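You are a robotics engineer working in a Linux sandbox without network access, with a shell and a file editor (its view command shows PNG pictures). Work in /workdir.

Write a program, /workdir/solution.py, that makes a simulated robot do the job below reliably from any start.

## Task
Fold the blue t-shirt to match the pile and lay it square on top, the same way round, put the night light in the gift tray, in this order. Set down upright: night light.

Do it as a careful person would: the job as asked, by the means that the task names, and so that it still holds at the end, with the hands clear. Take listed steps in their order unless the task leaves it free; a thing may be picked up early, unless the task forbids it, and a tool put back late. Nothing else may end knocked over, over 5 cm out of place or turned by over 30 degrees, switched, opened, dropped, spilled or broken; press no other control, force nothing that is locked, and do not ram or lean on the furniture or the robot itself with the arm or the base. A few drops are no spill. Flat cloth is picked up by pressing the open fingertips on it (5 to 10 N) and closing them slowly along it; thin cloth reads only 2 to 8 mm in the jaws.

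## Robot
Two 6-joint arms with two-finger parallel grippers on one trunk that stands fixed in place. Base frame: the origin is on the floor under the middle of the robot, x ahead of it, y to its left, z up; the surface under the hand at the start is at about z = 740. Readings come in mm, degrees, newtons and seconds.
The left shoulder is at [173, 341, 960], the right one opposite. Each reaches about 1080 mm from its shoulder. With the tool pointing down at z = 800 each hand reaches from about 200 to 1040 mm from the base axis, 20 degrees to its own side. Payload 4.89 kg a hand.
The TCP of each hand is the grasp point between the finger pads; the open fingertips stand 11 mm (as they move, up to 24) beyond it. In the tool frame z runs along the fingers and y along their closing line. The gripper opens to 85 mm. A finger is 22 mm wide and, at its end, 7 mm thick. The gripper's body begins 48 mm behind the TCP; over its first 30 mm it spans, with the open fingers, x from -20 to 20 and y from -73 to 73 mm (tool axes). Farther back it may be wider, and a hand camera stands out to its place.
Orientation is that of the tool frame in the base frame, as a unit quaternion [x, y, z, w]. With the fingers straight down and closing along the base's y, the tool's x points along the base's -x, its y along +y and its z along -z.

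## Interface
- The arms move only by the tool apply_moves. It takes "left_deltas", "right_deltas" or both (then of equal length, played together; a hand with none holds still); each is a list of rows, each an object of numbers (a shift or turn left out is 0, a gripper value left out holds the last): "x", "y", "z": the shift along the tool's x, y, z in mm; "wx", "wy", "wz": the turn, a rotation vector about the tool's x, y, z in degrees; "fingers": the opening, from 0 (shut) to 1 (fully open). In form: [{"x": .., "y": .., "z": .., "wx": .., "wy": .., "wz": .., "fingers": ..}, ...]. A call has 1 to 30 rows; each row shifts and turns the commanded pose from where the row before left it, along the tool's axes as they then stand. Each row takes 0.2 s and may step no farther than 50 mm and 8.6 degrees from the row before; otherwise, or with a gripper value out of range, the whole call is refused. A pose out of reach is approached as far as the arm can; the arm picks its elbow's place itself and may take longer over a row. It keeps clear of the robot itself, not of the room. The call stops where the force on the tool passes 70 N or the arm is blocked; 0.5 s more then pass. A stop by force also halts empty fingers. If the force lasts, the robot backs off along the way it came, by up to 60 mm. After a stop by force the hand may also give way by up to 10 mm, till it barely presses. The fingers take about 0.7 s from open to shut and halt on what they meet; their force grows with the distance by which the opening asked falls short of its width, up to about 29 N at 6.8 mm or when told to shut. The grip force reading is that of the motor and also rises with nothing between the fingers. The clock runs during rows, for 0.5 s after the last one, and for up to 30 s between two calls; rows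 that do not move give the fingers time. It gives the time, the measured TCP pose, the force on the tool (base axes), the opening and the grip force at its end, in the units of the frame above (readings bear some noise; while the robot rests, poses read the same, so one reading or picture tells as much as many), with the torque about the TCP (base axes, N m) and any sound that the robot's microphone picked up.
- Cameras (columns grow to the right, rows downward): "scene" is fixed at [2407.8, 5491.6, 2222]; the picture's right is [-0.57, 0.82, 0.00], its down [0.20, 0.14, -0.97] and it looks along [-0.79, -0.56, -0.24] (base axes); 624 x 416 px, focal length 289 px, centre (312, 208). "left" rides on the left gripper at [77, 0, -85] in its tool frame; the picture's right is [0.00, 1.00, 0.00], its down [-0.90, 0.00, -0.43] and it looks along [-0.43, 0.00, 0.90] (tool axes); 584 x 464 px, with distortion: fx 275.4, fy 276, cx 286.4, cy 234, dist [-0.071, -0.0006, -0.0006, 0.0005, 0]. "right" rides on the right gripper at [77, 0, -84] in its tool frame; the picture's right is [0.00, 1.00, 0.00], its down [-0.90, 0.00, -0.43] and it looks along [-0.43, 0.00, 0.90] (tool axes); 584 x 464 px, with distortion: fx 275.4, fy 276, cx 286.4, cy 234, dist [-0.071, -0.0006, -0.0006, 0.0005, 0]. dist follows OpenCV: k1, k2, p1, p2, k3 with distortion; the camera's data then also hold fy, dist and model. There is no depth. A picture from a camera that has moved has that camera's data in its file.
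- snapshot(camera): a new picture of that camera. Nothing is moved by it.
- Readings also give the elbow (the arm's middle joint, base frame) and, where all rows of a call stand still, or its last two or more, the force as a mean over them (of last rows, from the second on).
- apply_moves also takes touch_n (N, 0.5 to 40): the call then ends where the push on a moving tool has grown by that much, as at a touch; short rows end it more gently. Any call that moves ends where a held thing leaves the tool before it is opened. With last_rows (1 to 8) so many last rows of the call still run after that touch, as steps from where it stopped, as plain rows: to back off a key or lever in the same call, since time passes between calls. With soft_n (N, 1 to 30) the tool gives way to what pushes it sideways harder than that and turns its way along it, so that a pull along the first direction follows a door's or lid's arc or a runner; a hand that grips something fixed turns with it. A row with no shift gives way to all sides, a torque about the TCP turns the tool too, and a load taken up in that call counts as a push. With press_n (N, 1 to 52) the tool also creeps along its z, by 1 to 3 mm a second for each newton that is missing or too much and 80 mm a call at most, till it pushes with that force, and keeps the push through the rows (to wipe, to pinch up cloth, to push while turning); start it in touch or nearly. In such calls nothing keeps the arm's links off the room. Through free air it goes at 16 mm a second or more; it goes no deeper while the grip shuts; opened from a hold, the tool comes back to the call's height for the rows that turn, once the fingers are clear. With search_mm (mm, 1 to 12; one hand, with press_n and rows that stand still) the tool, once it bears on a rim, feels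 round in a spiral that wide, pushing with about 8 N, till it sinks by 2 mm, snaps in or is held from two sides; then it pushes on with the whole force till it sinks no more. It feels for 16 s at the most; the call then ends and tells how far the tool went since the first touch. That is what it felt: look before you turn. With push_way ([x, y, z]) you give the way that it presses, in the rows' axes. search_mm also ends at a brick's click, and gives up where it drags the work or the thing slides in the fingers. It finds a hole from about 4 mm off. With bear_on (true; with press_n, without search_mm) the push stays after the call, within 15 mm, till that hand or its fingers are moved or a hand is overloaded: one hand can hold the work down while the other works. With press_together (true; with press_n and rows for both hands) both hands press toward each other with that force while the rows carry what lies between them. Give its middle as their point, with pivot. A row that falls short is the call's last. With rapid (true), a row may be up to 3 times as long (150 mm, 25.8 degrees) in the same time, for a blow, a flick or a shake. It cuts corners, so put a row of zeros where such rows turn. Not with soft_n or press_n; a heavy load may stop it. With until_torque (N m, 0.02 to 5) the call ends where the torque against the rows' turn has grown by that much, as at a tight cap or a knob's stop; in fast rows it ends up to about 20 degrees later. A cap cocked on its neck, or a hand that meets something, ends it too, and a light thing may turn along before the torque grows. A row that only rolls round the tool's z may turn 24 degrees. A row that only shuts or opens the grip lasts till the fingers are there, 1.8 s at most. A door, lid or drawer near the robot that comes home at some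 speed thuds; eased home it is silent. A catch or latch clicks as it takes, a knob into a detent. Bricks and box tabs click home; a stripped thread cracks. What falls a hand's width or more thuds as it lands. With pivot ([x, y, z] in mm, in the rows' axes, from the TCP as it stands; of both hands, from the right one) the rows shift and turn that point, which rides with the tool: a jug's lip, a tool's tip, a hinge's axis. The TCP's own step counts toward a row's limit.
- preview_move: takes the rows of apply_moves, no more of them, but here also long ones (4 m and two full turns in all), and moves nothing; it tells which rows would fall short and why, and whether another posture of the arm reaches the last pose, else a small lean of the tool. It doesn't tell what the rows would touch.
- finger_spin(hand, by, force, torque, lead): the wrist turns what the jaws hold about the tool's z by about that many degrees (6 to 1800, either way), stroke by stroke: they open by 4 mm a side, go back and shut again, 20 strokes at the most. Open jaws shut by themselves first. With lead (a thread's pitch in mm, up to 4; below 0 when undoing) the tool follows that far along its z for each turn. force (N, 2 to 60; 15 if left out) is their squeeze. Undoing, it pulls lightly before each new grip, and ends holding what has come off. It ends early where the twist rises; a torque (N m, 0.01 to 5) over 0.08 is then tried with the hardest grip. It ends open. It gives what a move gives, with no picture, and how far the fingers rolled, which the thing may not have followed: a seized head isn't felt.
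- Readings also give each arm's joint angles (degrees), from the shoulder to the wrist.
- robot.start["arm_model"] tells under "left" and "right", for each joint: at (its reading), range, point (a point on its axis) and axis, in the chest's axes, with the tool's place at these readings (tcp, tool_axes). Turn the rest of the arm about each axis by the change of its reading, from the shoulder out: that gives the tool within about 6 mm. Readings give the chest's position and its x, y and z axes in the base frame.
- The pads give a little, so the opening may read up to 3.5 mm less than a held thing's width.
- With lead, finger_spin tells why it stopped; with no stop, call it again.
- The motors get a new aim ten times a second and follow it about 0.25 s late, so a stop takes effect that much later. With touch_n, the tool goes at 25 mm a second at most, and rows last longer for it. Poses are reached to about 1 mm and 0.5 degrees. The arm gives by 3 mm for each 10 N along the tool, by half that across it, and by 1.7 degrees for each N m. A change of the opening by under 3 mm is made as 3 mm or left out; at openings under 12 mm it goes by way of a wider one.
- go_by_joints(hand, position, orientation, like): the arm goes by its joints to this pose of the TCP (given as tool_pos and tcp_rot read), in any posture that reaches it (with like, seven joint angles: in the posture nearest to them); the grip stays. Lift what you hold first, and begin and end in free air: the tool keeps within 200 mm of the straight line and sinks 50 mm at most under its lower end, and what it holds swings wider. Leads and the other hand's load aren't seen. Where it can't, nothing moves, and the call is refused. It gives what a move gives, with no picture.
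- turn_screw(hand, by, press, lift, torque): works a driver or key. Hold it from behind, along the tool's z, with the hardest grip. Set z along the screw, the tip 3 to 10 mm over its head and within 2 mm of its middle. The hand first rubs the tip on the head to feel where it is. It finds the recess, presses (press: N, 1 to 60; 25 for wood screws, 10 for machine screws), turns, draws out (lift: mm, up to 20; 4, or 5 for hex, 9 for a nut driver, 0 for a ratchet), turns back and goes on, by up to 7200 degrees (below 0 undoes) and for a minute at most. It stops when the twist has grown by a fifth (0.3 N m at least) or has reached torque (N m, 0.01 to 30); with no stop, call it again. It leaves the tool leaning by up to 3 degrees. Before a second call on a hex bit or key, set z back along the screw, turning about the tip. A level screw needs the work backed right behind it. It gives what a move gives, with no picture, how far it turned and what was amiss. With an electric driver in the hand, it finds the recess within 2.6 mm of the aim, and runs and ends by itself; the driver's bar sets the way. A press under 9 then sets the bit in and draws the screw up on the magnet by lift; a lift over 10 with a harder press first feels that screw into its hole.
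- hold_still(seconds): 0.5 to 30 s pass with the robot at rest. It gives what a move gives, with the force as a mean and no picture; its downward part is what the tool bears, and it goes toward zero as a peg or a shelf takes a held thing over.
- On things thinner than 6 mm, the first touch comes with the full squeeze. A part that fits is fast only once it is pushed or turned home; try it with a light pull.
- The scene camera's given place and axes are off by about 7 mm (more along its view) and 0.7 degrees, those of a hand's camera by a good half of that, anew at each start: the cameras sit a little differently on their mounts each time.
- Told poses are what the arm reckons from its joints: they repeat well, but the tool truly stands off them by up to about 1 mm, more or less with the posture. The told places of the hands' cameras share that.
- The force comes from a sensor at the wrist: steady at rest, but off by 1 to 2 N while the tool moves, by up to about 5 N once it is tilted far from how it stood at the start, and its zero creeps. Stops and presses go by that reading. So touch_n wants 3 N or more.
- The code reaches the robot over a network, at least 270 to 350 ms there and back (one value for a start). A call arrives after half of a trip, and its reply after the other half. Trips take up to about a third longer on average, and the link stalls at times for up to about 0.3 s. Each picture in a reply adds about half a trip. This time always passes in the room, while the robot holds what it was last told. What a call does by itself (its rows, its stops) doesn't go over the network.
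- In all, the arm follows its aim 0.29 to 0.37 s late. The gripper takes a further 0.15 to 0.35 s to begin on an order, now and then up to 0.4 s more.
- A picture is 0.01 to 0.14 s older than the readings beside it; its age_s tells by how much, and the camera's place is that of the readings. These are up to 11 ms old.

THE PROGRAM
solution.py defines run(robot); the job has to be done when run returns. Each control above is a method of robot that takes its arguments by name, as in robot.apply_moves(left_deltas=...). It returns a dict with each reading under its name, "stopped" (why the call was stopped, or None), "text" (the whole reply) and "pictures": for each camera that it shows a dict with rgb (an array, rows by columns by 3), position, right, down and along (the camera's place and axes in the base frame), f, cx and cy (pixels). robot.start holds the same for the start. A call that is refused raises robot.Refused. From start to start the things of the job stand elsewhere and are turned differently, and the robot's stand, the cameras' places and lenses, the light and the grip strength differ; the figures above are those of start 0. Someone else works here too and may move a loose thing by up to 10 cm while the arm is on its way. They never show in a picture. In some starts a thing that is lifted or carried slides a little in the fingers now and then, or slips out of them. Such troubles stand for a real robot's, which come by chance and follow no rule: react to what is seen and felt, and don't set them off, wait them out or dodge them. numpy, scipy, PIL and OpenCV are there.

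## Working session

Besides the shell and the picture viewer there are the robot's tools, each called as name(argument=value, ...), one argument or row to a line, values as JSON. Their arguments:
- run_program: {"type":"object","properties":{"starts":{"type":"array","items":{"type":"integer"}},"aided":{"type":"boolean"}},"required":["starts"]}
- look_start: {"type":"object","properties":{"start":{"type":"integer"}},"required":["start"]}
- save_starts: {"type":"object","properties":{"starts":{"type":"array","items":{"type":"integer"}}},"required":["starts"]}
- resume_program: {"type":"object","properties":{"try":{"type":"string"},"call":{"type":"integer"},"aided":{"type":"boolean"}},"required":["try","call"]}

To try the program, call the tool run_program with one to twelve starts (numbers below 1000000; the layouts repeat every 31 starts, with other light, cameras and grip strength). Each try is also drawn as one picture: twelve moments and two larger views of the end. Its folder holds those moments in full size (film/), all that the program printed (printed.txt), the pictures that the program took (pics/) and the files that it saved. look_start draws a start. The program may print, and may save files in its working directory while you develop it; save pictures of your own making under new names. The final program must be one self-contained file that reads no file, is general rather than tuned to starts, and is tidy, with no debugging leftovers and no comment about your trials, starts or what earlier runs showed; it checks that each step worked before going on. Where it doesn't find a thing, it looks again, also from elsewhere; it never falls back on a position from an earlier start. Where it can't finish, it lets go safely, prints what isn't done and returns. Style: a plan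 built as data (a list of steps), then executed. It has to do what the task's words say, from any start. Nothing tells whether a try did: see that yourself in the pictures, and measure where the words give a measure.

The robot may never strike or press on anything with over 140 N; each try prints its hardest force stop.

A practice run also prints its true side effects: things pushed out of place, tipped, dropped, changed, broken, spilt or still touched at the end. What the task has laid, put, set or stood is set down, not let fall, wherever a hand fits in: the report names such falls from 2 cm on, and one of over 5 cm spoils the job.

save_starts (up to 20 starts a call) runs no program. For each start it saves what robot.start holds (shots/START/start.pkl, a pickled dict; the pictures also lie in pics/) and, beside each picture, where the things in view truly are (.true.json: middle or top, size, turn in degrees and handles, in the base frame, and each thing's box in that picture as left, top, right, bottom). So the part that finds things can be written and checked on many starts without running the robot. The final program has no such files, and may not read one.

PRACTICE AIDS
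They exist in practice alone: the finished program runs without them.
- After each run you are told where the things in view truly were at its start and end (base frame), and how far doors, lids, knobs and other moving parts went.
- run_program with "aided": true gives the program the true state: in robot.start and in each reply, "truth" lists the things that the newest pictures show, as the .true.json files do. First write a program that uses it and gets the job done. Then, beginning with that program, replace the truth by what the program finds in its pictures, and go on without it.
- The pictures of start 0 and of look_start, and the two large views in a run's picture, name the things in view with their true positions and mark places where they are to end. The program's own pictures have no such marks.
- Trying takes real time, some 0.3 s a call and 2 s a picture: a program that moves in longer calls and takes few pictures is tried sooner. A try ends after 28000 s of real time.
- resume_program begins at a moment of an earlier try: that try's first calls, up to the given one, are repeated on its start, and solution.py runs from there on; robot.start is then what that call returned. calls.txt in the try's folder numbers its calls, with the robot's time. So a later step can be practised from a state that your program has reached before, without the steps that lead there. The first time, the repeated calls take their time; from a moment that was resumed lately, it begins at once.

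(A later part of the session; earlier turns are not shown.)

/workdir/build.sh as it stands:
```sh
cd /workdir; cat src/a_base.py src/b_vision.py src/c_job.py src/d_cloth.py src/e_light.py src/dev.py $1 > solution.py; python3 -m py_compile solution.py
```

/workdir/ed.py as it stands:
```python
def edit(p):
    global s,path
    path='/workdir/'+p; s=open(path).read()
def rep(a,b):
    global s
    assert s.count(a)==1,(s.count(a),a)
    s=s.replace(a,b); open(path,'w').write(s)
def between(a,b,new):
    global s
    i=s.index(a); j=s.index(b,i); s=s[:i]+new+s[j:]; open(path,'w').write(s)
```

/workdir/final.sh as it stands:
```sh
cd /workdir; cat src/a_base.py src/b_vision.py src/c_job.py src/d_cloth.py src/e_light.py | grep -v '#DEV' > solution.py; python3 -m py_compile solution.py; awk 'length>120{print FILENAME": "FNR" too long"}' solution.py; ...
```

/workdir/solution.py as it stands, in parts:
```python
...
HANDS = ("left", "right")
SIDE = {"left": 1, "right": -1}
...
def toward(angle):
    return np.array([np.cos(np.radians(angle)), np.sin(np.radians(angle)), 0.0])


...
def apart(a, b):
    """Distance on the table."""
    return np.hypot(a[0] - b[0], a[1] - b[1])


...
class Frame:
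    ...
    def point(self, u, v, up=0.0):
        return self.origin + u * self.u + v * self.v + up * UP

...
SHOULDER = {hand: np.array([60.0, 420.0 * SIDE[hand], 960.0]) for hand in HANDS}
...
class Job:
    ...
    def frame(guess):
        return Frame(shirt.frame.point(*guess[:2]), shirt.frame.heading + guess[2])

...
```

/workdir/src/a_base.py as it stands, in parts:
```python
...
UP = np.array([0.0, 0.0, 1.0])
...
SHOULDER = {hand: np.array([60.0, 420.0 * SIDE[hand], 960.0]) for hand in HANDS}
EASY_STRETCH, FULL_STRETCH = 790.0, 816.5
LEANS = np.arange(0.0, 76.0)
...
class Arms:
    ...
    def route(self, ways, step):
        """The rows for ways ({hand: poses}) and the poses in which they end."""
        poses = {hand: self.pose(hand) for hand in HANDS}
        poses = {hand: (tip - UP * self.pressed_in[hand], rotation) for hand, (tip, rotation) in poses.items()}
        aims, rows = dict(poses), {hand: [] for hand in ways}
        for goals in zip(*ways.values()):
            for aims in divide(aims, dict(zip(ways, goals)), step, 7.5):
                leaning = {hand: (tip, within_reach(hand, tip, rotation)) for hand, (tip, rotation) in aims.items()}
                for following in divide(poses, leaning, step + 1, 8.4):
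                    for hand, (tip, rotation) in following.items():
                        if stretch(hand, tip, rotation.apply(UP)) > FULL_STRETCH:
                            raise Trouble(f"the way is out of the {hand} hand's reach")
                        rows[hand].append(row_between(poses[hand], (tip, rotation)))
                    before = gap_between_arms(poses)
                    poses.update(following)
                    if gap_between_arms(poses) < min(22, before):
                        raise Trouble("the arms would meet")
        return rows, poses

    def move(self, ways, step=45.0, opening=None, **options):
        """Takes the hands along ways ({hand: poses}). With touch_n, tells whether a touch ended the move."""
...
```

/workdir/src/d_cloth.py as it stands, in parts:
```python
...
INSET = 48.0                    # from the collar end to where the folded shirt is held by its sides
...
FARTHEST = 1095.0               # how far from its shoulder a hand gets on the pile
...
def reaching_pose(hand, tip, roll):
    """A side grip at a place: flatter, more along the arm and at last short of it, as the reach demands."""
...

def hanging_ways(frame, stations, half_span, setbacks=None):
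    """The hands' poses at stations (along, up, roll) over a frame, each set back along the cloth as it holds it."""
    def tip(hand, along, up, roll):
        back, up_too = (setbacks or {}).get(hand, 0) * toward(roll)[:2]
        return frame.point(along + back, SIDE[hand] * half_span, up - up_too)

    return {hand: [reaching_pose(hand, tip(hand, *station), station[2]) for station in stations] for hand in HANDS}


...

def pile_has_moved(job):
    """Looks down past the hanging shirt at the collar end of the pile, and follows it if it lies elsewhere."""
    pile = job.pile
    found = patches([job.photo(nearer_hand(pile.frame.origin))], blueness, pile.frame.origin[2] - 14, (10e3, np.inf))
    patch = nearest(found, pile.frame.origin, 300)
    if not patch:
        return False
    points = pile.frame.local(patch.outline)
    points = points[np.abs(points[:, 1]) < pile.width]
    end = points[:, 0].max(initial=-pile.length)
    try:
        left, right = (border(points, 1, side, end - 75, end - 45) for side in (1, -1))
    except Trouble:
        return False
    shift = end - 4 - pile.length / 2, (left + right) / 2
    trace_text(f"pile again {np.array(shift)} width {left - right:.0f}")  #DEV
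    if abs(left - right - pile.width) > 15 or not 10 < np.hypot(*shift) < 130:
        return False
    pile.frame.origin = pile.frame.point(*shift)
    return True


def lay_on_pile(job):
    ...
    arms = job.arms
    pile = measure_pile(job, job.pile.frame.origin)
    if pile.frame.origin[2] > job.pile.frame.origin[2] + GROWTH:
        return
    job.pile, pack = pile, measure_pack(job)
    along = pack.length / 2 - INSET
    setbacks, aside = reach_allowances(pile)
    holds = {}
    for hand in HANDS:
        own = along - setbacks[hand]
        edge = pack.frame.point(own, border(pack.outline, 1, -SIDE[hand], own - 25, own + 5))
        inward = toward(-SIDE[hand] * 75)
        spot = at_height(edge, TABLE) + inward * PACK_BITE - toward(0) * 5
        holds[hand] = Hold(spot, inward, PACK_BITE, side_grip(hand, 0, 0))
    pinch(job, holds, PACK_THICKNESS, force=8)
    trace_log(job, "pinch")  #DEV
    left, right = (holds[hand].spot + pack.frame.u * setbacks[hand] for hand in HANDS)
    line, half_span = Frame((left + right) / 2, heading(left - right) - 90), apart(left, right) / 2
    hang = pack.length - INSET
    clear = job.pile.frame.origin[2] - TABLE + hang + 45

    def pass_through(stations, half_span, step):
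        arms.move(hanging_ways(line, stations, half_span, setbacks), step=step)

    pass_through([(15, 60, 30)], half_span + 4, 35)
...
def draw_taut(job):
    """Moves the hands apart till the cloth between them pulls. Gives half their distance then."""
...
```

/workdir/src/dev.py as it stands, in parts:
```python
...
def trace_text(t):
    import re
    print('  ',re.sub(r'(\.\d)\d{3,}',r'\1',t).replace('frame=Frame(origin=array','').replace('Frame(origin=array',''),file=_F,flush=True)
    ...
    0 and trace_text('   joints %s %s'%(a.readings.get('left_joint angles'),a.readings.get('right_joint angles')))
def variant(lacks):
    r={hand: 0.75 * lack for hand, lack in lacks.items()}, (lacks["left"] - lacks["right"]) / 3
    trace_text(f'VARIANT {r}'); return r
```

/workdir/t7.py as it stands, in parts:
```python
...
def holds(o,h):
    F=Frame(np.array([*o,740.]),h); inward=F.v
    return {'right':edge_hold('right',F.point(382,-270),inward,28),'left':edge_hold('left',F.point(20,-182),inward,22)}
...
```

View /workdir/tmp/m1.png

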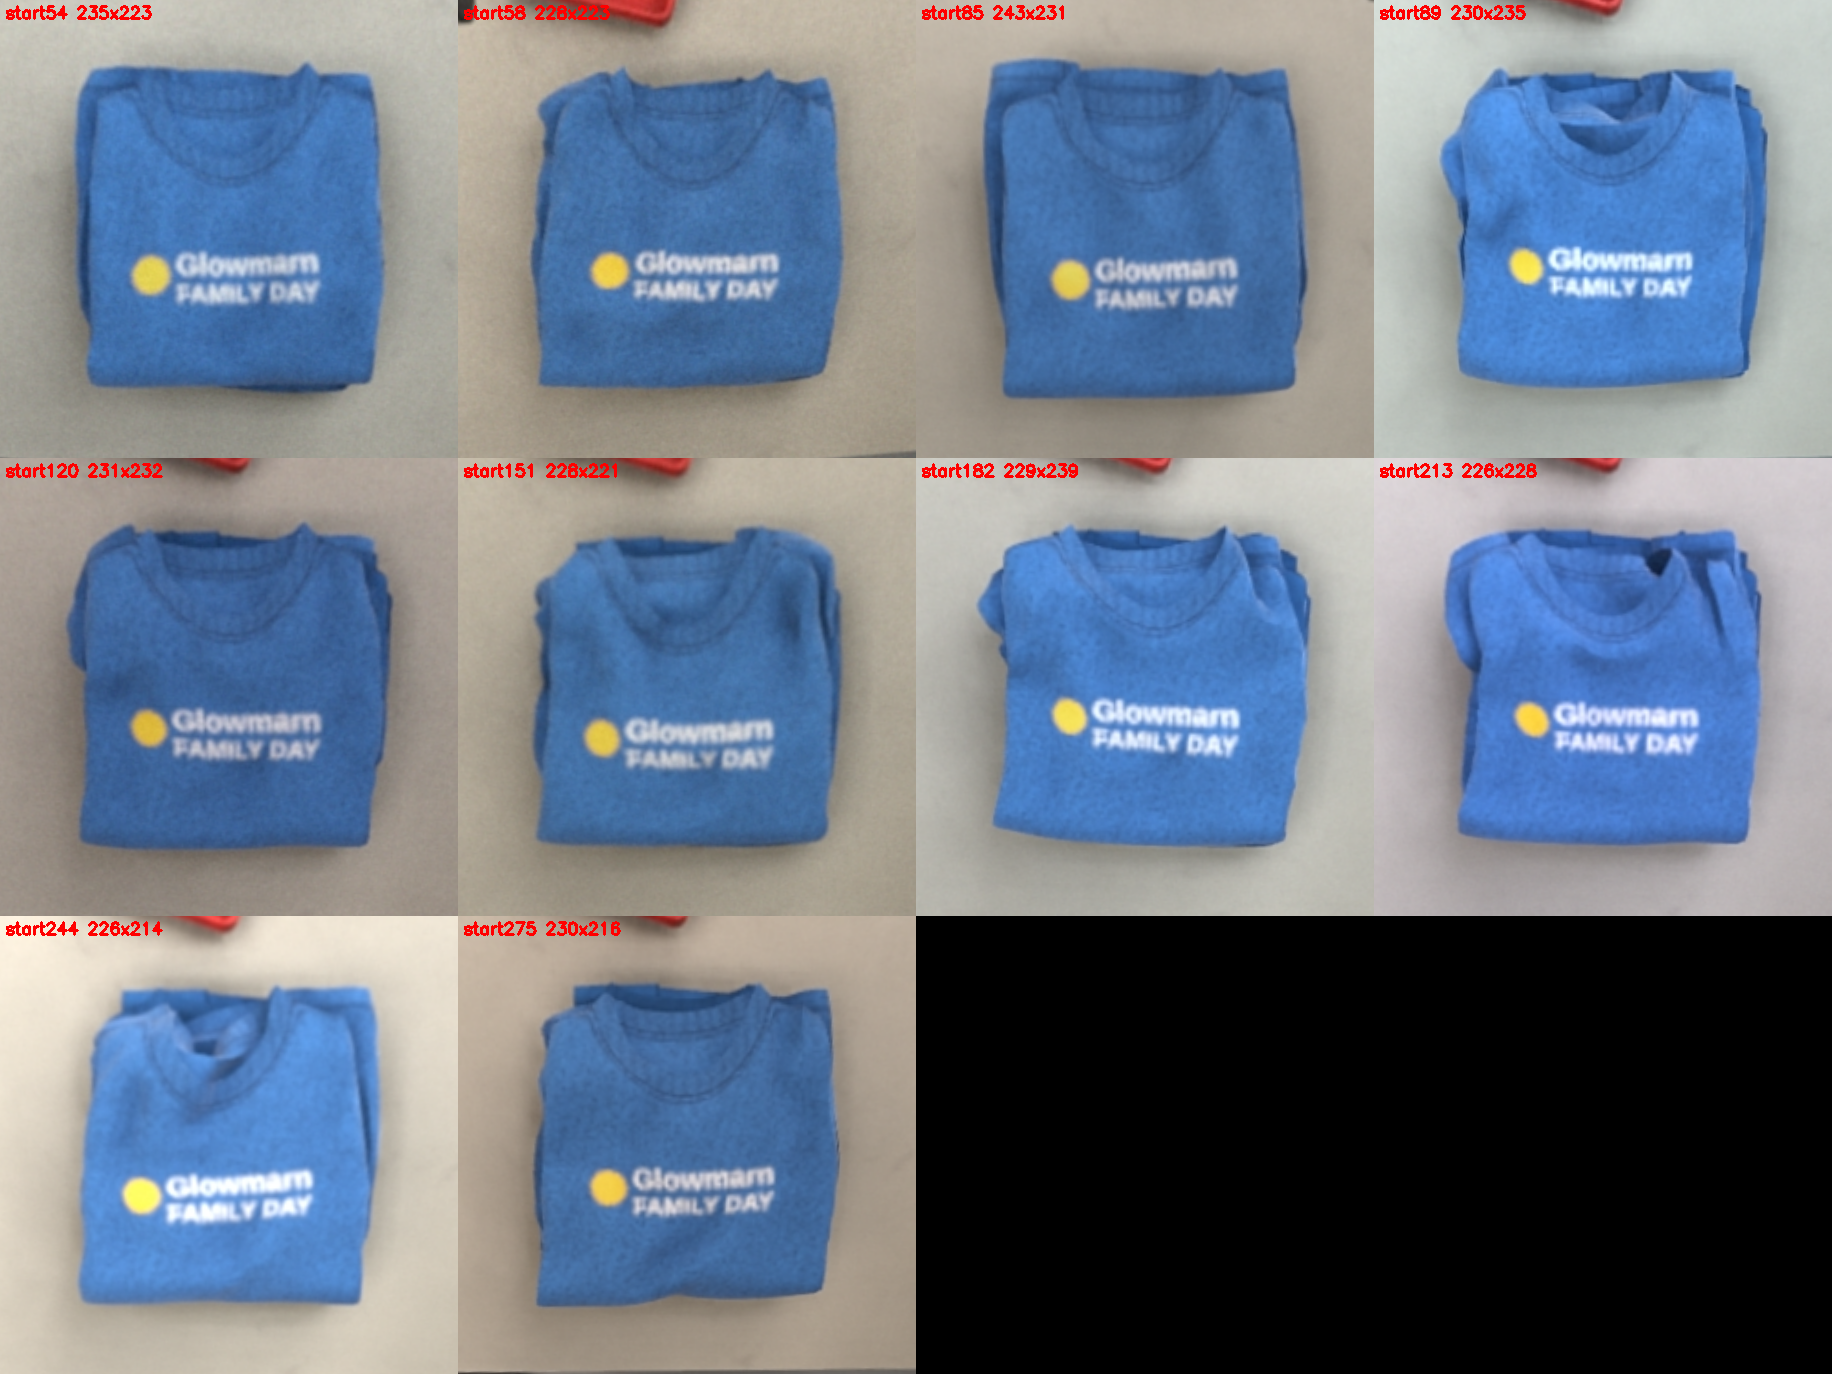

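```bash
cd /workdir; python3 - <<'EOF'
exec(open('ed.py').read())
edit('src/d_cloth.py')
between("def hanging_ways(","def pile_has_moved",'''def hanging_ways(frame, stations, half_span, setbacks=(0, 0)):
    """The hands' poses at stations (along, up, roll) over a frame, each set back along the cloth that it holds."""
    def pose(hand, setback, along, up, roll):
        nearer, lower, _ = setback * toward(roll)
        return reaching_pose(hand, frame.point(along + nearer, SIDE[hand] * half_span, up - lower), roll)

    return {hand: [pose(hand, setback, *station) for station in stations] for hand, setback in zip(HANDS, setbacks)}


def reach_allowances(pile):
    """For a far pile: how much farther from the collar each hand holds, and how far to the left the shirt goes."""
    distances = [apart(pile.frame.point(pile.length / 2 - INSET, SIDE[hand] * 85), SHOULDER[hand]) for hand in HANDS]
    lacks = np.clip(np.array(distances) - FARTHEST, 0, 36)
    trace_text(f"lacks {lacks}")  #DEV
    return 0.85 * lacks, (lacks[0] - lacks[1]) / 5


''')
rep("""    for hand in HANDS:
        own = along - setbacks[hand]
""","""    for hand, own in zip(HANDS, along - setbacks):
""")
rep("left, right = (holds[hand].spot + pack.frame.u * setbacks[hand] for hand in HANDS)","left, right = (holds[hand].spot + pack.frame.u * setback for hand, setback in zip(HANDS, setbacks))")
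edit('src/dev.py')
s=s[:s.index("def variant")]; open(path,'w').write(s)
EOF
bash build.sh; python3 dry2.py 27 ; grep "short\|lacks" tmp/drytrace.txt; python3 dry2.py 12 1 58 89 120 43 74 32 63 5 ; bash final.sh; sed -n '/^def side_grip/,/^def check_laid/p' solution.py
```

```text
27 Done.
     gap 58 t 359 calls 153 cpu 17 ['sweep_up', 'pinch'] {'left': array([-145.,   86.]), 'right': array([-129.,  118.])}
   lacks [32.8  0. ]
   left short 0.0 inward -82 lean 53.0
   left short 0.0 inward -55 lean 62.0
   left short 0.0 inward -54 lean 61.0
   left short 112.0 inward -60 lean 61.0
   left short 100.0 inward -59 lean 61.0
   left short 90.0 inward -58 lean 61.0
   left short 0.0 inward -58 lean 66.0
   left short 0.0 inward -58 lean 61.0
12 Done.
     gap 48 t 361 calls 153 cpu 13 ['sweep_up', 'pinch'] {'left': array([-142.,   86.]), 'right': array([-132.,  117.])}
1 Done.
     gap 58 t 359 calls 153 cpu 12 ['sweep_up', 'pinch'] {'left': array([-148.,   86.]), 'right': array([-126.,  120.])}
58 Done.
     gap 62 t 358 calls 153 cpu 12 ['sweep_up', 'pinch'] {'left': array([-147.,   86.]), 'right': array([-126.,  118.])}
89 Done.
     gap 57 t 359 calls 153 cpu 12 ['sweep_up', 'pinch'] {'left': array([-145.,   86.]), 'right': array([-128.,  120.])}
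120 Done.
     gap 50 t 339 calls 148 cpu 13 ['sweep_up', 'pinch'] {'left': array([-143.,   86.]), 'right': array([-131.,  117.])}
43 Done.
     gap 51 t 360 calls 153 cpu 18 ['sweep_up', 'pinch'] {'left': array([-141.,   86.]), 'right': array([-134.,  116.])}
74 Done.
     gap 52 t 359 calls 153 cpu 17 ['sweep_up', 'pinch'] {'left': array([-143.,   86.]), 'right': array([-132.,  118.])}
32 Done.
     gap 55 t 359 calls 153 cpu 17 ['sweep_up', 'pinch'] {'left': array([-149.,   86.]), 'right': array([-125.,  122.])}
63 Done.
     gap 51 t 360 calls 153 cpu 14 ['sweep_up', 'pinch'] {'left': array([-151.,   86.]), 'right': array([-125.,  123.])}
5 Done.
     gap 52 t 357 calls 153 cpu 12 ['sweep_up', 'pinch'] {'left': array([-144.,   86.]), 'right': array([-131.,  126.])}
1361 solution.py
def side_grip(hand, lean, roll, inward=None):
    """Fingers that lean toward the other hand and roll with the shirt's edge as it turns over (0 to 180)."""
    inward = -SIDE[hand] * (75 + roll / 6) if inward is None else inward
    return leaned(pointing_down(inward - 90 + SIDE[hand] * roll), lean, inward)


def reaching_pose(hand, tip, roll):
    """A side grip at a place: flatter, more along the arm and at last short of it, as the reach demands."""
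    for short in np.arange(0.0, 150.0, 2.0):
        place = tip - toward(0) * short
        for inward in np.linspace(-SIDE[hand] * (75 + roll / 6), heading(place - SHOULDER[hand]), 9):
            lean, needed = least_lean(hand, place, pointing_down(0), inward)
            if needed <= EASY_STRETCH:
                break
        if needed <= FULL_STRETCH - 1.5:
            break
    lean = max(lean, 40)
    return place + UP * (lean - 40) / 4, side_grip(hand, lean, roll, inward)


def hanging_ways(frame, stations, half_span, setbacks=(0, 0)):
    """The hands' poses at stations (along, up, roll) over a frame, each set back along the cloth that it holds."""
    def pose(hand, setback, along, up, roll):
        nearer, lower, _ = setback * toward(roll)
        return reaching_pose(hand, frame.point(along + nearer, SIDE[hand] * half_span, up - lower), roll)

    return {hand: [pose(hand, setback, *station) for station in stations] for hand, setback in zip(HANDS, setbacks)}


def reach_allowances(pile):
    """For a far pile: how much farther from the collar each hand holds, and how far to the left the shirt goes."""
    distances = [apart(pile.frame.point(pile.length / 2 - INSET, SIDE[hand] * 85), SHOULDER[hand]) for hand in HANDS]
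    lacks = np.clip(np.array(distances) - FARTHEST, 0, 36)
    return 0.85 * lacks, (lacks[0] - lacks[1]) / 5


def pile_has_moved(job):
    """Looks down past the hanging shirt at the collar end of the pile, and follows it if it lies elsewhere."""
    pile = job.pile
    found = patches([job.photo(nearer_hand(pile.frame.origin))], blueness, pile.frame.origin[2] - 14, (10e3, np.inf))
    patch = nearest(found, pile.frame.origin, 300)
    if not patch:
        return False
    points = pile.frame.local(patch.outline)
    points = points[np.abs(points[:, 1]) < pile.width]
    end = points[:, 0].max(initial=-pile.length)
    try:
        left, right = (border(points, 1, side, end - 75, end - 45) for side in (1, -1))
    except Trouble:
        return False
    shift = end - 4 - pile.length / 2, (left + right) / 2
    if abs(left - right - pile.width) > 15 or not 10 < np.hypot(*shift) < 130:
        return False
    pile.frame.origin = pile.frame.point(*shift)
    return True


def lay_on_pile(job):
    """Hangs the shirt from both shoulders, all layers in the fingers, and lays it over the pile, fold first."""
    arms = job.arms
    pile = measure_pile(job, job.pile.frame.origin)
    if pile.frame.origin[2] > job.pile.frame.origin[2] + GROWTH:
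        return
    job.pile, pack = pile, measure_pack(job)
    along = pack.length / 2 - INSET
    setbacks, aside = reach_allowances(pile)
    holds = {}
    for hand, own in zip(HANDS, along - setbacks):
        edge = pack.frame.point(own, border(pack.outline, 1, -SIDE[hand], own - 25, own + 5))
        inward = toward(-SIDE[hand] * 75)
        spot = at_height(edge, TABLE) + inward * PACK_BITE - toward(0) * 5
        holds[hand] = Hold(spot, inward, PACK_BITE, side_grip(hand, 0, 0))
    pinch(job, holds, PACK_THICKNESS, force=8)
    left, right = (holds[hand].spot + pack.frame.u * setback for hand, setback in zip(HANDS, setbacks))
    line, half_span = Frame((left + right) / 2, heading(left - right) - 90), apart(left, right) / 2
    hang = pack.length - INSET
    clear = job.pile.frame.origin[2] - TABLE + hang + 45

    def pass_through(stations, half_span, step):
        arms.move(hanging_ways(line, stations, half_span, setbacks), step=step)

    pass_through([(15, 60, 30)], half_span + 4, 35)
    pass_through([(60, 130, 60), (120, hang + 15, 90), (120, clear, 90)], half_span + 7, 35)
    half_span = draw_taut(job)
    start, end = -pack.length / 2 - 13, along - 5
    stations = [(start, hang + 45, 90), (start, hang, 90), (start + 25, hang - 22, 100), (start + 55, hang - 48, 110),
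                ((start + end) / 2 + 35, hang / 2 - 10, 135), (end - 4, 34, 180)]
    for _ in range(3):
        line = Frame(job.pile.frame.point(0, LAY_ASIDE + aside), job.pile.frame.heading)
        pass_through(stations[:1], half_span, 35)
        if not pile_has_moved(job):
            break
    pass_through(stations[1:], half_span, 25)
    pass_through([(end, 21, 180)], draw_taut(job), 25)
    release(job, {hand: job.pile.frame.v * SIDE[hand] * 35 for hand in HANDS}, opening=18)


def draw_taut(job):
    """Moves the hands apart till the cloth between them pulls. Gives half their distance then."""
    arms = job.arms
    line = arms.pose("left")[0] - arms.pose("right")[0]
    arms.shift({hand: unit(line) * SIDE[hand] * 20 for hand in HANDS}, step=1.5, touch_n=3)
    return apart(arms.pose("left")[0], arms.pose("right")[0]) / 2 - 1


def check_laid(job):
```

```bash
cd /workdir; python3 - <<'EOF'
exec(open('ed.py').read())
edit('src/a_base.py')
rep("EASY_STRETCH, FULL_STRETCH = 790.0, 816.5","EASY_STRETCH, FULL_STRETCH = 790.0, 815.0")
rep("rotation.apply(UP)) > FULL_STRETCH:","rotation.apply(UP)) > FULL_STRETCH + 4:")
edit('src/d_cloth.py')
rep("if needed <= FULL_STRETCH - 1.5:","if needed <= FULL_STRETCH:")
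rep("""
    def pass_through(stations, half_span, step):
        arms.move(hanging_ways(line, stations, half_span, setbacks), step=step)

    pass_through([(15, 60, 30)], half_span + 4, 35)
""","""    stations = [(15, 60, 30), (60, 130, 60), (120, hang + 15, 90), (120, clear, 90)]
    arms.move(hanging_ways(line, stations[:1], half_span + 4, setbacks), step=35)
""")
rep("pass_through([(60, 130, 60), (120, hang + 15, 90), (120, clear, 90)], half_span + 7, 35)","arms.move(hanging_ways(line, stations[1:], half_span + 7, setbacks), step=35)")
rep("pass_through(stations[:1], half_span, 35)","arms.move(hanging_ways(line, stations[:1], half_span, setbacks), step=35)")
rep("pass_through(stations[1:], half_span, 25)","arms.move(hanging_ways(line, stations[1:], half_span, setbacks), step=25)")
rep("pass_through([(end, 21, 180)], draw_taut(job), 25)","arms.move(hanging_ways(line, [(end, 21, 180)], draw_taut(job), setbacks), step=25)")
EOF
bash build.sh; python3 dry2.py 27 12 0 ; bash final.sh; grep -n "trace\|DEV" solution.py; cp solution.py tmp/final_1925.py
```

```text
27 Done.
     gap 58 t 359 calls 153 cpu 18 ['sweep_up', 'pinch'] {'left': array([-145.,   86.]), 'right': array([-129.,  118.])}
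12 Done.
     gap 48 t 361 calls 153 cpu 18 ['sweep_up', 'pinch'] {'left': array([-142.,   86.]), 'right': array([-132.,  117.])}
0 Done.
     gap 59 t 358 calls 155 cpu 17 ['sweep_up', 'pinch'] {'left': array([-161.,  106.]), 'right': array([-116.,  133.])}
1358 solution.py
```

run_program(
  starts=[306,291,311,315,318,323,326,329,333,335,339,343],
)

```text
start 306: the program ran to its end; ended at 446 s after 212 calls; force stops 0; side effects: none; picture: runs/065_start306/film.png
truly, at the start (base frame, mm): blue t-shirt middle [737.0, -100.0, 742.0], its own corners (two of the hem, then the upper outer ends) [[481.0, -288.0, 742.0], [473.0, 76.0, 742.0], [858.0, 177.0, 743.0], [870.0, -371.0, 743.0]], the middle of its top edge [961.0, -95.0, 742.0], 100% lying open; night light middle [793.0, 371.0, 768.0], turned 57.0 degrees; works tray top [887.0, -530.0, 744.0], turned -109.0 degrees
truly, at the end (base frame, mm): blue t-shirt middle [636.0, -573.0, 793.0], its own corners (two of the hem, then the upper outer ends) [[753.0, -500.0, 784.0], [759.0, -625.0, 791.0], [627.0, -553.0, 786.0], [625.0, -613.0, 791.0]], the middle of its top edge [746.0, -573.0, 789.0], 27% lying open; night light middle [888.0, -529.0, 772.0], turned 57.0 degrees; works tray top [887.0, -530.0, 744.0], turned -109.0 degrees; folded blue t-shirt middle [647.0, -575.0, 771.0], turned -92.0 degrees; folded blue t-shirt middle [644.0, -585.0, 750.0], turned -94.0 degrees
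Done.

start 291: the program ran to its end; ended at 460 s after 223 calls; force stops 0; side effects: none; picture: runs/065_start291/film.png
truly, at the start (base frame, mm): blue t-shirt middle [790.0, -120.0, 742.0], its own corners (two of the hem, then the upper outer ends) [[538.0, -312.0, 742.0], [523.0, 52.0, 742.0], [906.0, 160.0, 743.0], [928.0, -389.0, 743.0]], the middle of its top edge [1014.0, -111.0, 742.0], 100% lying open; night light middle [924.0, 173.0, 768.0], turned -78.0 degrees; works tray top [881.0, -533.0, 744.0], turned -71.0 degrees; folded blue t-shirt middle [615.0, -566.0, 771.0], turned -90.0 degrees; folded blue t-shirt middle [613.0, -575.0, 750.0], turned -92.0 degrees
truly, at the end (base frame, mm): blue t-shirt middle [610.0, -571.0, 794.0], its own corners (two of the hem, then the upper outer ends) [[734.0, -512.0, 784.0], [724.0, -618.0, 801.0], [574.0, -549.0, 786.0], [601.0, -600.0, 790.0]], the middle of its top edge [720.0, -577.0, 792.0], 26% lying open; night light middle [882.0, -531.0, 772.0], turned -77.0 degrees; works tray top [881.0, -533.0, 744.0], turned -71.0 degrees; folded blue t-shirt middle [615.0, -567.0, 771.0], turned -90.0 degrees; folded blue t-shirt middle [613.0, -575.0, 750.0], turned -92.0 degrees
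Done.

start 311: the program ran to its end; ended at 446 s after 214 calls; force stops 0; side effects: none; picture: runs/065_start311/film.png
truly, at the start (base frame, mm): blue t-shirt middle [787.0, -47.0, 742.0], its own corners (two of the hem, then the upper outer ends) [[531.0, -235.0, 742.0], [524.0, 130.0, 742.0], [908.0, 230.0, 743.0], [920.0, -319.0, 743.0]], the middle of its top edge [1011.0, -42.0, 742.0], 100% lying open; night light middle [810.0, 433.0, 768.0], turned 26.0 degrees; folded blue t-shirt middle [641.0, -539.0, 771.0], turned -92.0 degrees; t-shirt carton middle [1110.0, 390.0, 800.0], turned -86.0 degrees; folded blue t-shirt middle [639.0, -550.0, 750.0], turned -94.0 degrees
truly, at the end (base frame, mm): blue t-shirt middle [637.0, -543.0, 794.0], its own corners (two of the hem, then the upper outer ends) [[769.0, -483.0, 796.0], [758.0, -580.0, 791.0], [614.0, -523.0, 796.0], [617.0, -578.0, 791.0]], the middle of its top edge [744.0, -543.0, 788.0], 28% lying open; night light middle [938.0, -507.0, 772.0], turned 28.0 degrees; works tray top [937.0, -509.0, 744.0], turned -96.0 degrees; folded blue t-shirt middle [641.0, -540.0, 771.0], turned -92.0 degrees; folded blue t-shirt middle [639.0, -550.0, 750.0], turned -94.0 degrees
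Done.

start 315: the program ran to its end; ended at 421 s after 202 calls; force stops 0; side effects: none; picture: runs/065_start315/film.png
truly, at the start (base frame, mm): blue t-shirt middle [811.0, -105.0, 742.0], its own corners (two of the hem, then the upper outer ends) [[543.0, -276.0, 742.0], [560.0, 88.0, 742.0], [950.0, 163.0, 743.0], [925.0, -385.0, 743.0]], the middle of its top edge [1035.0, -116.0, 742.0], 100% lying open; night light middle [704.0, 344.0, 768.0], turned 112.0 degrees; works tray top [915.0, -491.0, 744.0], turned -104.0 degrees; folded blue t-shirt middle [669.0, -496.0, 771.0], turned -85.0 degrees; folded blue t-shirt middle [671.0, -500.0, 750.0], turned -87.0 degrees; gift tray middle [915.0, -491.0, 751.0], turned -104.0 degrees
truly, at the end (base frame, mm): blue t-shirt middle [662.0, -498.0, 793.0], its own corners (two of the hem, then the upper outer ends) [[786.0, -432.0, 792.0], [791.0, -530.0, 792.0], [651.0, -471.0, 786.0], [643.0, -521.0, 791.0]], the middle of its top edge [769.0, -480.0, 788.0], 28% lying open; night light middle [917.0, -489.0, 772.0], turned 112.0 degrees; works tray top [915.0, -491.0, 744.0], turned -104.0 degrees; folded blue t-shirt middle [669.0, -496.0, 771.0], turned -85.0 degrees; folded blue t-shirt middle [671.0, -500.0, 750.0], turned -87.0 degrees
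Done.

start 318: the program ran to its end; ended at 415 s after 204 calls; force stops 0; side effects: none; picture: runs/065_start318/film.png
truly, at the start (base frame, mm): blue t-shirt middle [771.0, 20.0, 742.0], its own corners (two of the hem, then the upper outer ends) [[517.0, -171.0, 742.0], [505.0, 194.0, 742.0], [889.0, 299.0, 743.0], [907.0, -250.0, 743.0]], the middle of its top edge [995.0, 28.0, 742.0], 100% lying open; night light middle [833.0, 391.0, 768.0], turned -78.0 degrees; works tray top [903.0, -353.0, 744.0], turned -109.0 degrees; folded blue t-shirt middle [642.0, -418.0, 771.0], turned -92.0 degrees; folded blue t-shirt middle [639.0, -428.0, 750.0], turned -95.0 degrees
truly, at the end (base frame, mm): blue t-shirt middle [627.0, -421.0, 793.0], its own corners (two of the hem, then the upper outer ends) [[747.0, -386.0, 795.0], [743.0, -469.0, 792.0], [615.0, -400.0, 786.0], [619.0, -454.0, 790.0]], the middle of its top edge [739.0, -428.0, 788.0], 28% lying open; night light middle [904.0, -352.0, 772.0], turned -78.0 degrees; works tray top [903.0, -353.0, 744.0], turned -109.0 degrees; folded blue t-shirt middle [642.0, -418.0, 771.0], turned -92.0 degrees; folded blue t-shirt middle [639.0, -428.0, 750.0], turned -95.0 degrees
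Done.

start 323: the program ran to its end; ended at 467 s after 222 calls; force stops 0; side effects: none; picture: runs/065_start323/film.png
truly, at the start (base frame, mm): blue t-shirt middle [730.0, -19.0, 742.0], its own corners (two of the hem, then the upper outer ends) [[482.0, -217.0, 742.0], [460.0, 148.0, 743.0], [836.0, 260.0, 746.0], [873.0, -285.0, 743.0]], the middle of its top edge [953.0, -5.0, 742.0], 100% lying open; night light middle [854.0, 271.0, 768.0], turned 152.0 degrees; works tray top [880.0, -491.0, 744.0], turned -70.0 degrees; folded blue t-shirt middle [639.0, -472.0, 771.0], turned -94.0 degrees; folded blue t-shirt middle [636.0, -484.0, 750.0], turned -97.0 degrees; gift tray middle [880.0, -491.0, 751.0], turned -70.0 degrees
truly, at the end (base frame, mm): blue t-shirt middle [627.0, -478.0, 793.0], its own corners (two of the hem, then the upper outer ends) [[761.0, -439.0, 795.0], [745.0, -523.0, 798.0], [604.0, -461.0, 786.0], [609.0, -504.0, 792.0]], the middle of its top edge [739.0, -494.0, 788.0], 28% lying open; night light middle [882.0, -489.0, 772.0], turned 152.0 degrees; works tray top [880.0, -491.0, 744.0], turned -70.0 degrees; folded blue t-shirt middle [639.0, -472.0, 771.0], turned -94.0 degrees; folded blue t-shirt middle [636.0, -484.0, 750.0], turned -97.0 degrees
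Done.

start 326: the program ran to its end; ended at 421 s after 200 calls; force stops 0; side effects: none; picture: runs/065_start326/film.png
truly, at the start (base frame, mm): blue t-shirt middle [723.0, -1.0, 742.0], its own corners (two of the hem, then the upper outer ends) [[461.0, -180.0, 742.0], [466.0, 184.0, 742.0], [853.0, 272.0, 743.0], [846.0, -277.0, 743.0]], the middle of its top edge [947.0, -4.0, 742.0], 100% lying open; night light middle [793.0, 416.0, 768.0], turned -71.0 degrees; works tray top [921.0, -425.0, 744.0], turned -61.0 degrees; folded blue t-shirt middle [589.0, -384.0, 771.0], turned -87.0 degrees; folded blue t-shirt middle [589.0, -390.0, 750.0], turned -89.0 degrees; gift tray middle [921.0, -425.0, 751.0], turned -61.0 degrees
truly, at the end (base frame, mm): blue t-shirt middle [579.0, -379.0, 792.0], its own corners (two of the hem, then the upper outer ends) [[702.0, -330.0, 792.0], [709.0, -416.0, 799.0], [568.0, -351.0, 786.0], [563.0, -408.0, 790.0]], the middle of its top edge [689.0, -376.0, 788.0], 28% lying open; night light middle [920.0, -424.0, 772.0], turned -71.0 degrees; works tray top [921.0, -425.0, 744.0], turned -61.0 degrees; folded blue t-shirt middle [589.0, -384.0, 771.0], turned -87.0 degrees; folded blue t-shirt middle [589.0, -390.0, 750.0], turned -89.0 degrees
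Done.

start 329: the program ran to its end; ended at 449 s after 210 calls; force stops 0; side effects: none; picture: runs/065_start329/film.png
truly, at the start (base frame, mm): blue t-shirt middle [711.0, 90.0, 742.0], its own corners (two of the hem, then the upper outer ends) [[477.0, -124.0, 742.0], [430.0, 238.0, 742.0], [802.0, 378.0, 743.0], [872.0, -166.0, 743.0]], the middle of its top edge [933.0, 118.0, 742.0], 100% lying open; night light middle [678.0, 423.0, 768.0], turned 15.0 degrees; works tray top [902.0, -339.0, 744.0], turned -67.0 degrees; folded blue t-shirt middle [592.0, -393.0, 771.0], turned -81.0 degrees; folded blue t-shirt middle [595.0, -395.0, 750.0], turned -84.0 degrees; gift tray middle [902.0, -339.0, 751.0], turned -67.0 degrees
truly, at the end (base frame, mm): blue t-shirt middle [585.0, -399.0, 792.0], its own corners (two of the hem, then the upper outer ends) [[703.0, -346.0, 792.0], [721.0, -434.0, 795.0], [567.0, -356.0, 786.0], [579.0, -430.0, 791.0]], the middle of its top edge [693.0, -384.0, 789.0], 28% lying open; night light middle [903.0, -340.0, 772.0], turned 16.0 degrees; works tray top [902.0, -339.0, 744.0], turned -67.0 degrees; folded blue t-shirt middle [592.0, -393.0, 771.0], turned -81.0 degrees; folded blue t-shirt middle [595.0, -395.0, 750.0], turned -84.0 degrees
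Done.

start 333: the program ran to its end; ended at 427 s after 207 calls; force stops 0; side effects: none; picture: runs/065_start333/film.png
truly, at the start (base frame, mm): blue t-shirt middle [727.0, -50.0, 742.0], its own corners (two of the hem, then the upper outer ends) [[474.0, -242.0, 742.0], [461.0, 123.0, 742.0], [843.0, 229.0, 743.0], [864.0, -319.0, 743.0]], the middle of its top edge [951.0, -41.0, 742.0], 100% lying open; night light middle [770.0, 308.0, 768.0], turned 178.0 degrees; works tray top [947.0, -510.0, 744.0], turned -73.0 degrees; folded blue t-shirt middle [649.0, -440.0, 771.0], turned -88.0 degrees; folded blue t-shirt middle [647.0, -447.0, 750.0], turned -91.0 degrees
truly, at the end (base frame, mm): blue t-shirt middle [636.0, -444.0, 792.0], its own corners (two of the hem, then the upper outer ends) [[758.0, -403.0, 792.0], [759.0, -487.0, 794.0], [625.0, -426.0, 786.0], [625.0, -478.0, 791.0]], the middle of its top edge [746.0, -441.0, 788.0], 28% lying open; night light middle [950.0, -510.0, 772.0], turned 180.0 degrees; works tray top [947.0, -510.0, 744.0], turned -73.0 degrees; folded blue t-shirt middle [649.0, -440.0, 771.0], turned -88.0 degrees; folded blue t-shirt middle [647.0, -447.0, 750.0], turned -91.0 degrees
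Done.

start 335: the program ran to its end; ended at 441 s after 209 calls; force stops 0; side effects: none; picture: runs/065_start335/film.png
truly, at the start (base frame, mm): blue t-shirt middle [736.0, 109.0, 742.0], its own corners (two of the hem, then the upper outer ends) [[500.0, -103.0, 742.0], [457.0, 259.0, 742.0], [830.0, 396.0, 743.0], [894.0, -149.0, 743.0]], the middle of its top edge [958.0, 135.0, 742.0], 100% lying open; night light middle [886.0, 395.0, 768.0], turned -7.0 degrees; works tray top [880.0, -346.0, 744.0], turned -58.0 degrees; folded blue t-shirt middle [586.0, -284.0, 771.0], turned -83.0 degrees; folded blue t-shirt middle [589.0, -288.0, 750.0], turned -86.0 degrees; gift tray middle [880.0, -346.0, 751.0], turned -58.0 degrees
truly, at the end (base frame, mm): blue t-shirt middle [576.0, -287.0, 792.0], its own corners (two of the hem, then the upper outer ends) [[697.0, -234.0, 792.0], [705.0, -322.0, 793.0], [554.0, -268.0, 786.0], [561.0, -314.0, 790.0]], the middle of its top edge [685.0, -275.0, 787.0], 29% lying open; night light middle [880.0, -343.0, 772.0], turned -7.0 degrees; works tray top [880.0, -346.0, 744.0], turned -58.0 degrees; folded blue t-shirt middle [586.0, -284.0, 771.0], turned -83.0 degrees; folded blue t-shirt middle [589.0, -288.0, 750.0], turned -86.0 degrees
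Done.

start 339: the program ran to its end; ended at 416 s after 198 calls; force stops 0; side effects: none; picture: runs/065_start339/film.png
truly, at the start (base frame, mm): blue t-shirt middle [755.0, -25.0, 742.0], its own corners (two of the hem, then the upper outer ends) [[501.0, -215.0, 742.0], [490.0, 150.0, 742.0], [874.0, 253.0, 743.0], [890.0, -295.0, 743.0]], the middle of its top edge [979.0, -18.0, 742.0], 100% lying open; night light middle [678.0, 345.0, 768.0], turned 129.0 degrees; works tray top [925.0, -407.0, 744.0], turned -54.0 degrees; folded blue t-shirt middle [562.0, -490.0, 771.0], turned -87.0 degrees; folded blue t-shirt middle [561.0, -496.0, 750.0], turned -90.0 degrees; gift tray middle [925.0, -407.0, 751.0], turned -54.0 degrees
truly, at the end (base frame, mm): blue t-shirt middle [550.0, -486.0, 792.0], its own corners (two of the hem, then the upper outer ends) [[680.0, -411.0, 792.0], [674.0, -509.0, 791.0], [531.0, -459.0, 786.0], [548.0, -528.0, 791.0]], the middle of its top edge [659.0, -471.0, 788.0], 29% lying open; night light middle [925.0, -406.0, 772.0], turned 129.0 degrees; works tray top [925.0, -407.0, 744.0], turned -54.0 degrees; folded blue t-shirt middle [562.0, -490.0, 771.0], turned -87.0 degrees; folded blue t-shirt middle [561.0, -496.0, 750.0], turned -90.0 degrees
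Done.

start 343: the program ran to its end; ended at 419 s after 203 calls; force stops 0; side effects: none; picture: runs/065_start343/film.png
truly, at the start (base frame, mm): blue t-shirt middle [685.0, 33.0, 742.0], its own corners (two of the hem, then the upper outer ends) [[429.0, -155.0, 742.0], [422.0, 210.0, 742.0], [806.0, 310.0, 743.0], [818.0, -239.0, 743.0]], the middle of its top edge [909.0, 38.0, 742.0], 100% lying open; night light middle [786.0, 386.0, 768.0], turned -89.0 degrees; folded blue t-shirt middle [579.0, -359.0, 771.0], turned -78.0 degrees; folded blue t-shirt middle [581.0, -360.0, 750.0], turned -81.0 degrees; gift tray middle [848.0, -423.0, 751.0], turned -58.0 degrees
truly, at the end (base frame, mm): blue t-shirt middle [570.0, -361.0, 793.0], its own corners (two of the hem, then the upper outer ends) [[680.0, -305.0, 796.0], [703.0, -386.0, 797.0], [556.0, -346.0, 786.0], [550.0, -390.0, 790.0]], the middle of its top edge [676.0, -332.0, 788.0], 28% lying open; night light middle [849.0, -424.0, 772.0], turned -88.0 degrees; works tray top [848.0, -423.0, 744.0], turned -58.0 degrees; folded blue t-shirt middle [579.0, -359.0, 771.0], turned -78.0 degrees; folded blue t-shirt middle [581.0, -360.0, 750.0], turned -81.0 degrees
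Done.
```

```bash
cd /workdir; python3 fin2.py 065
```

```text
(no output)
```

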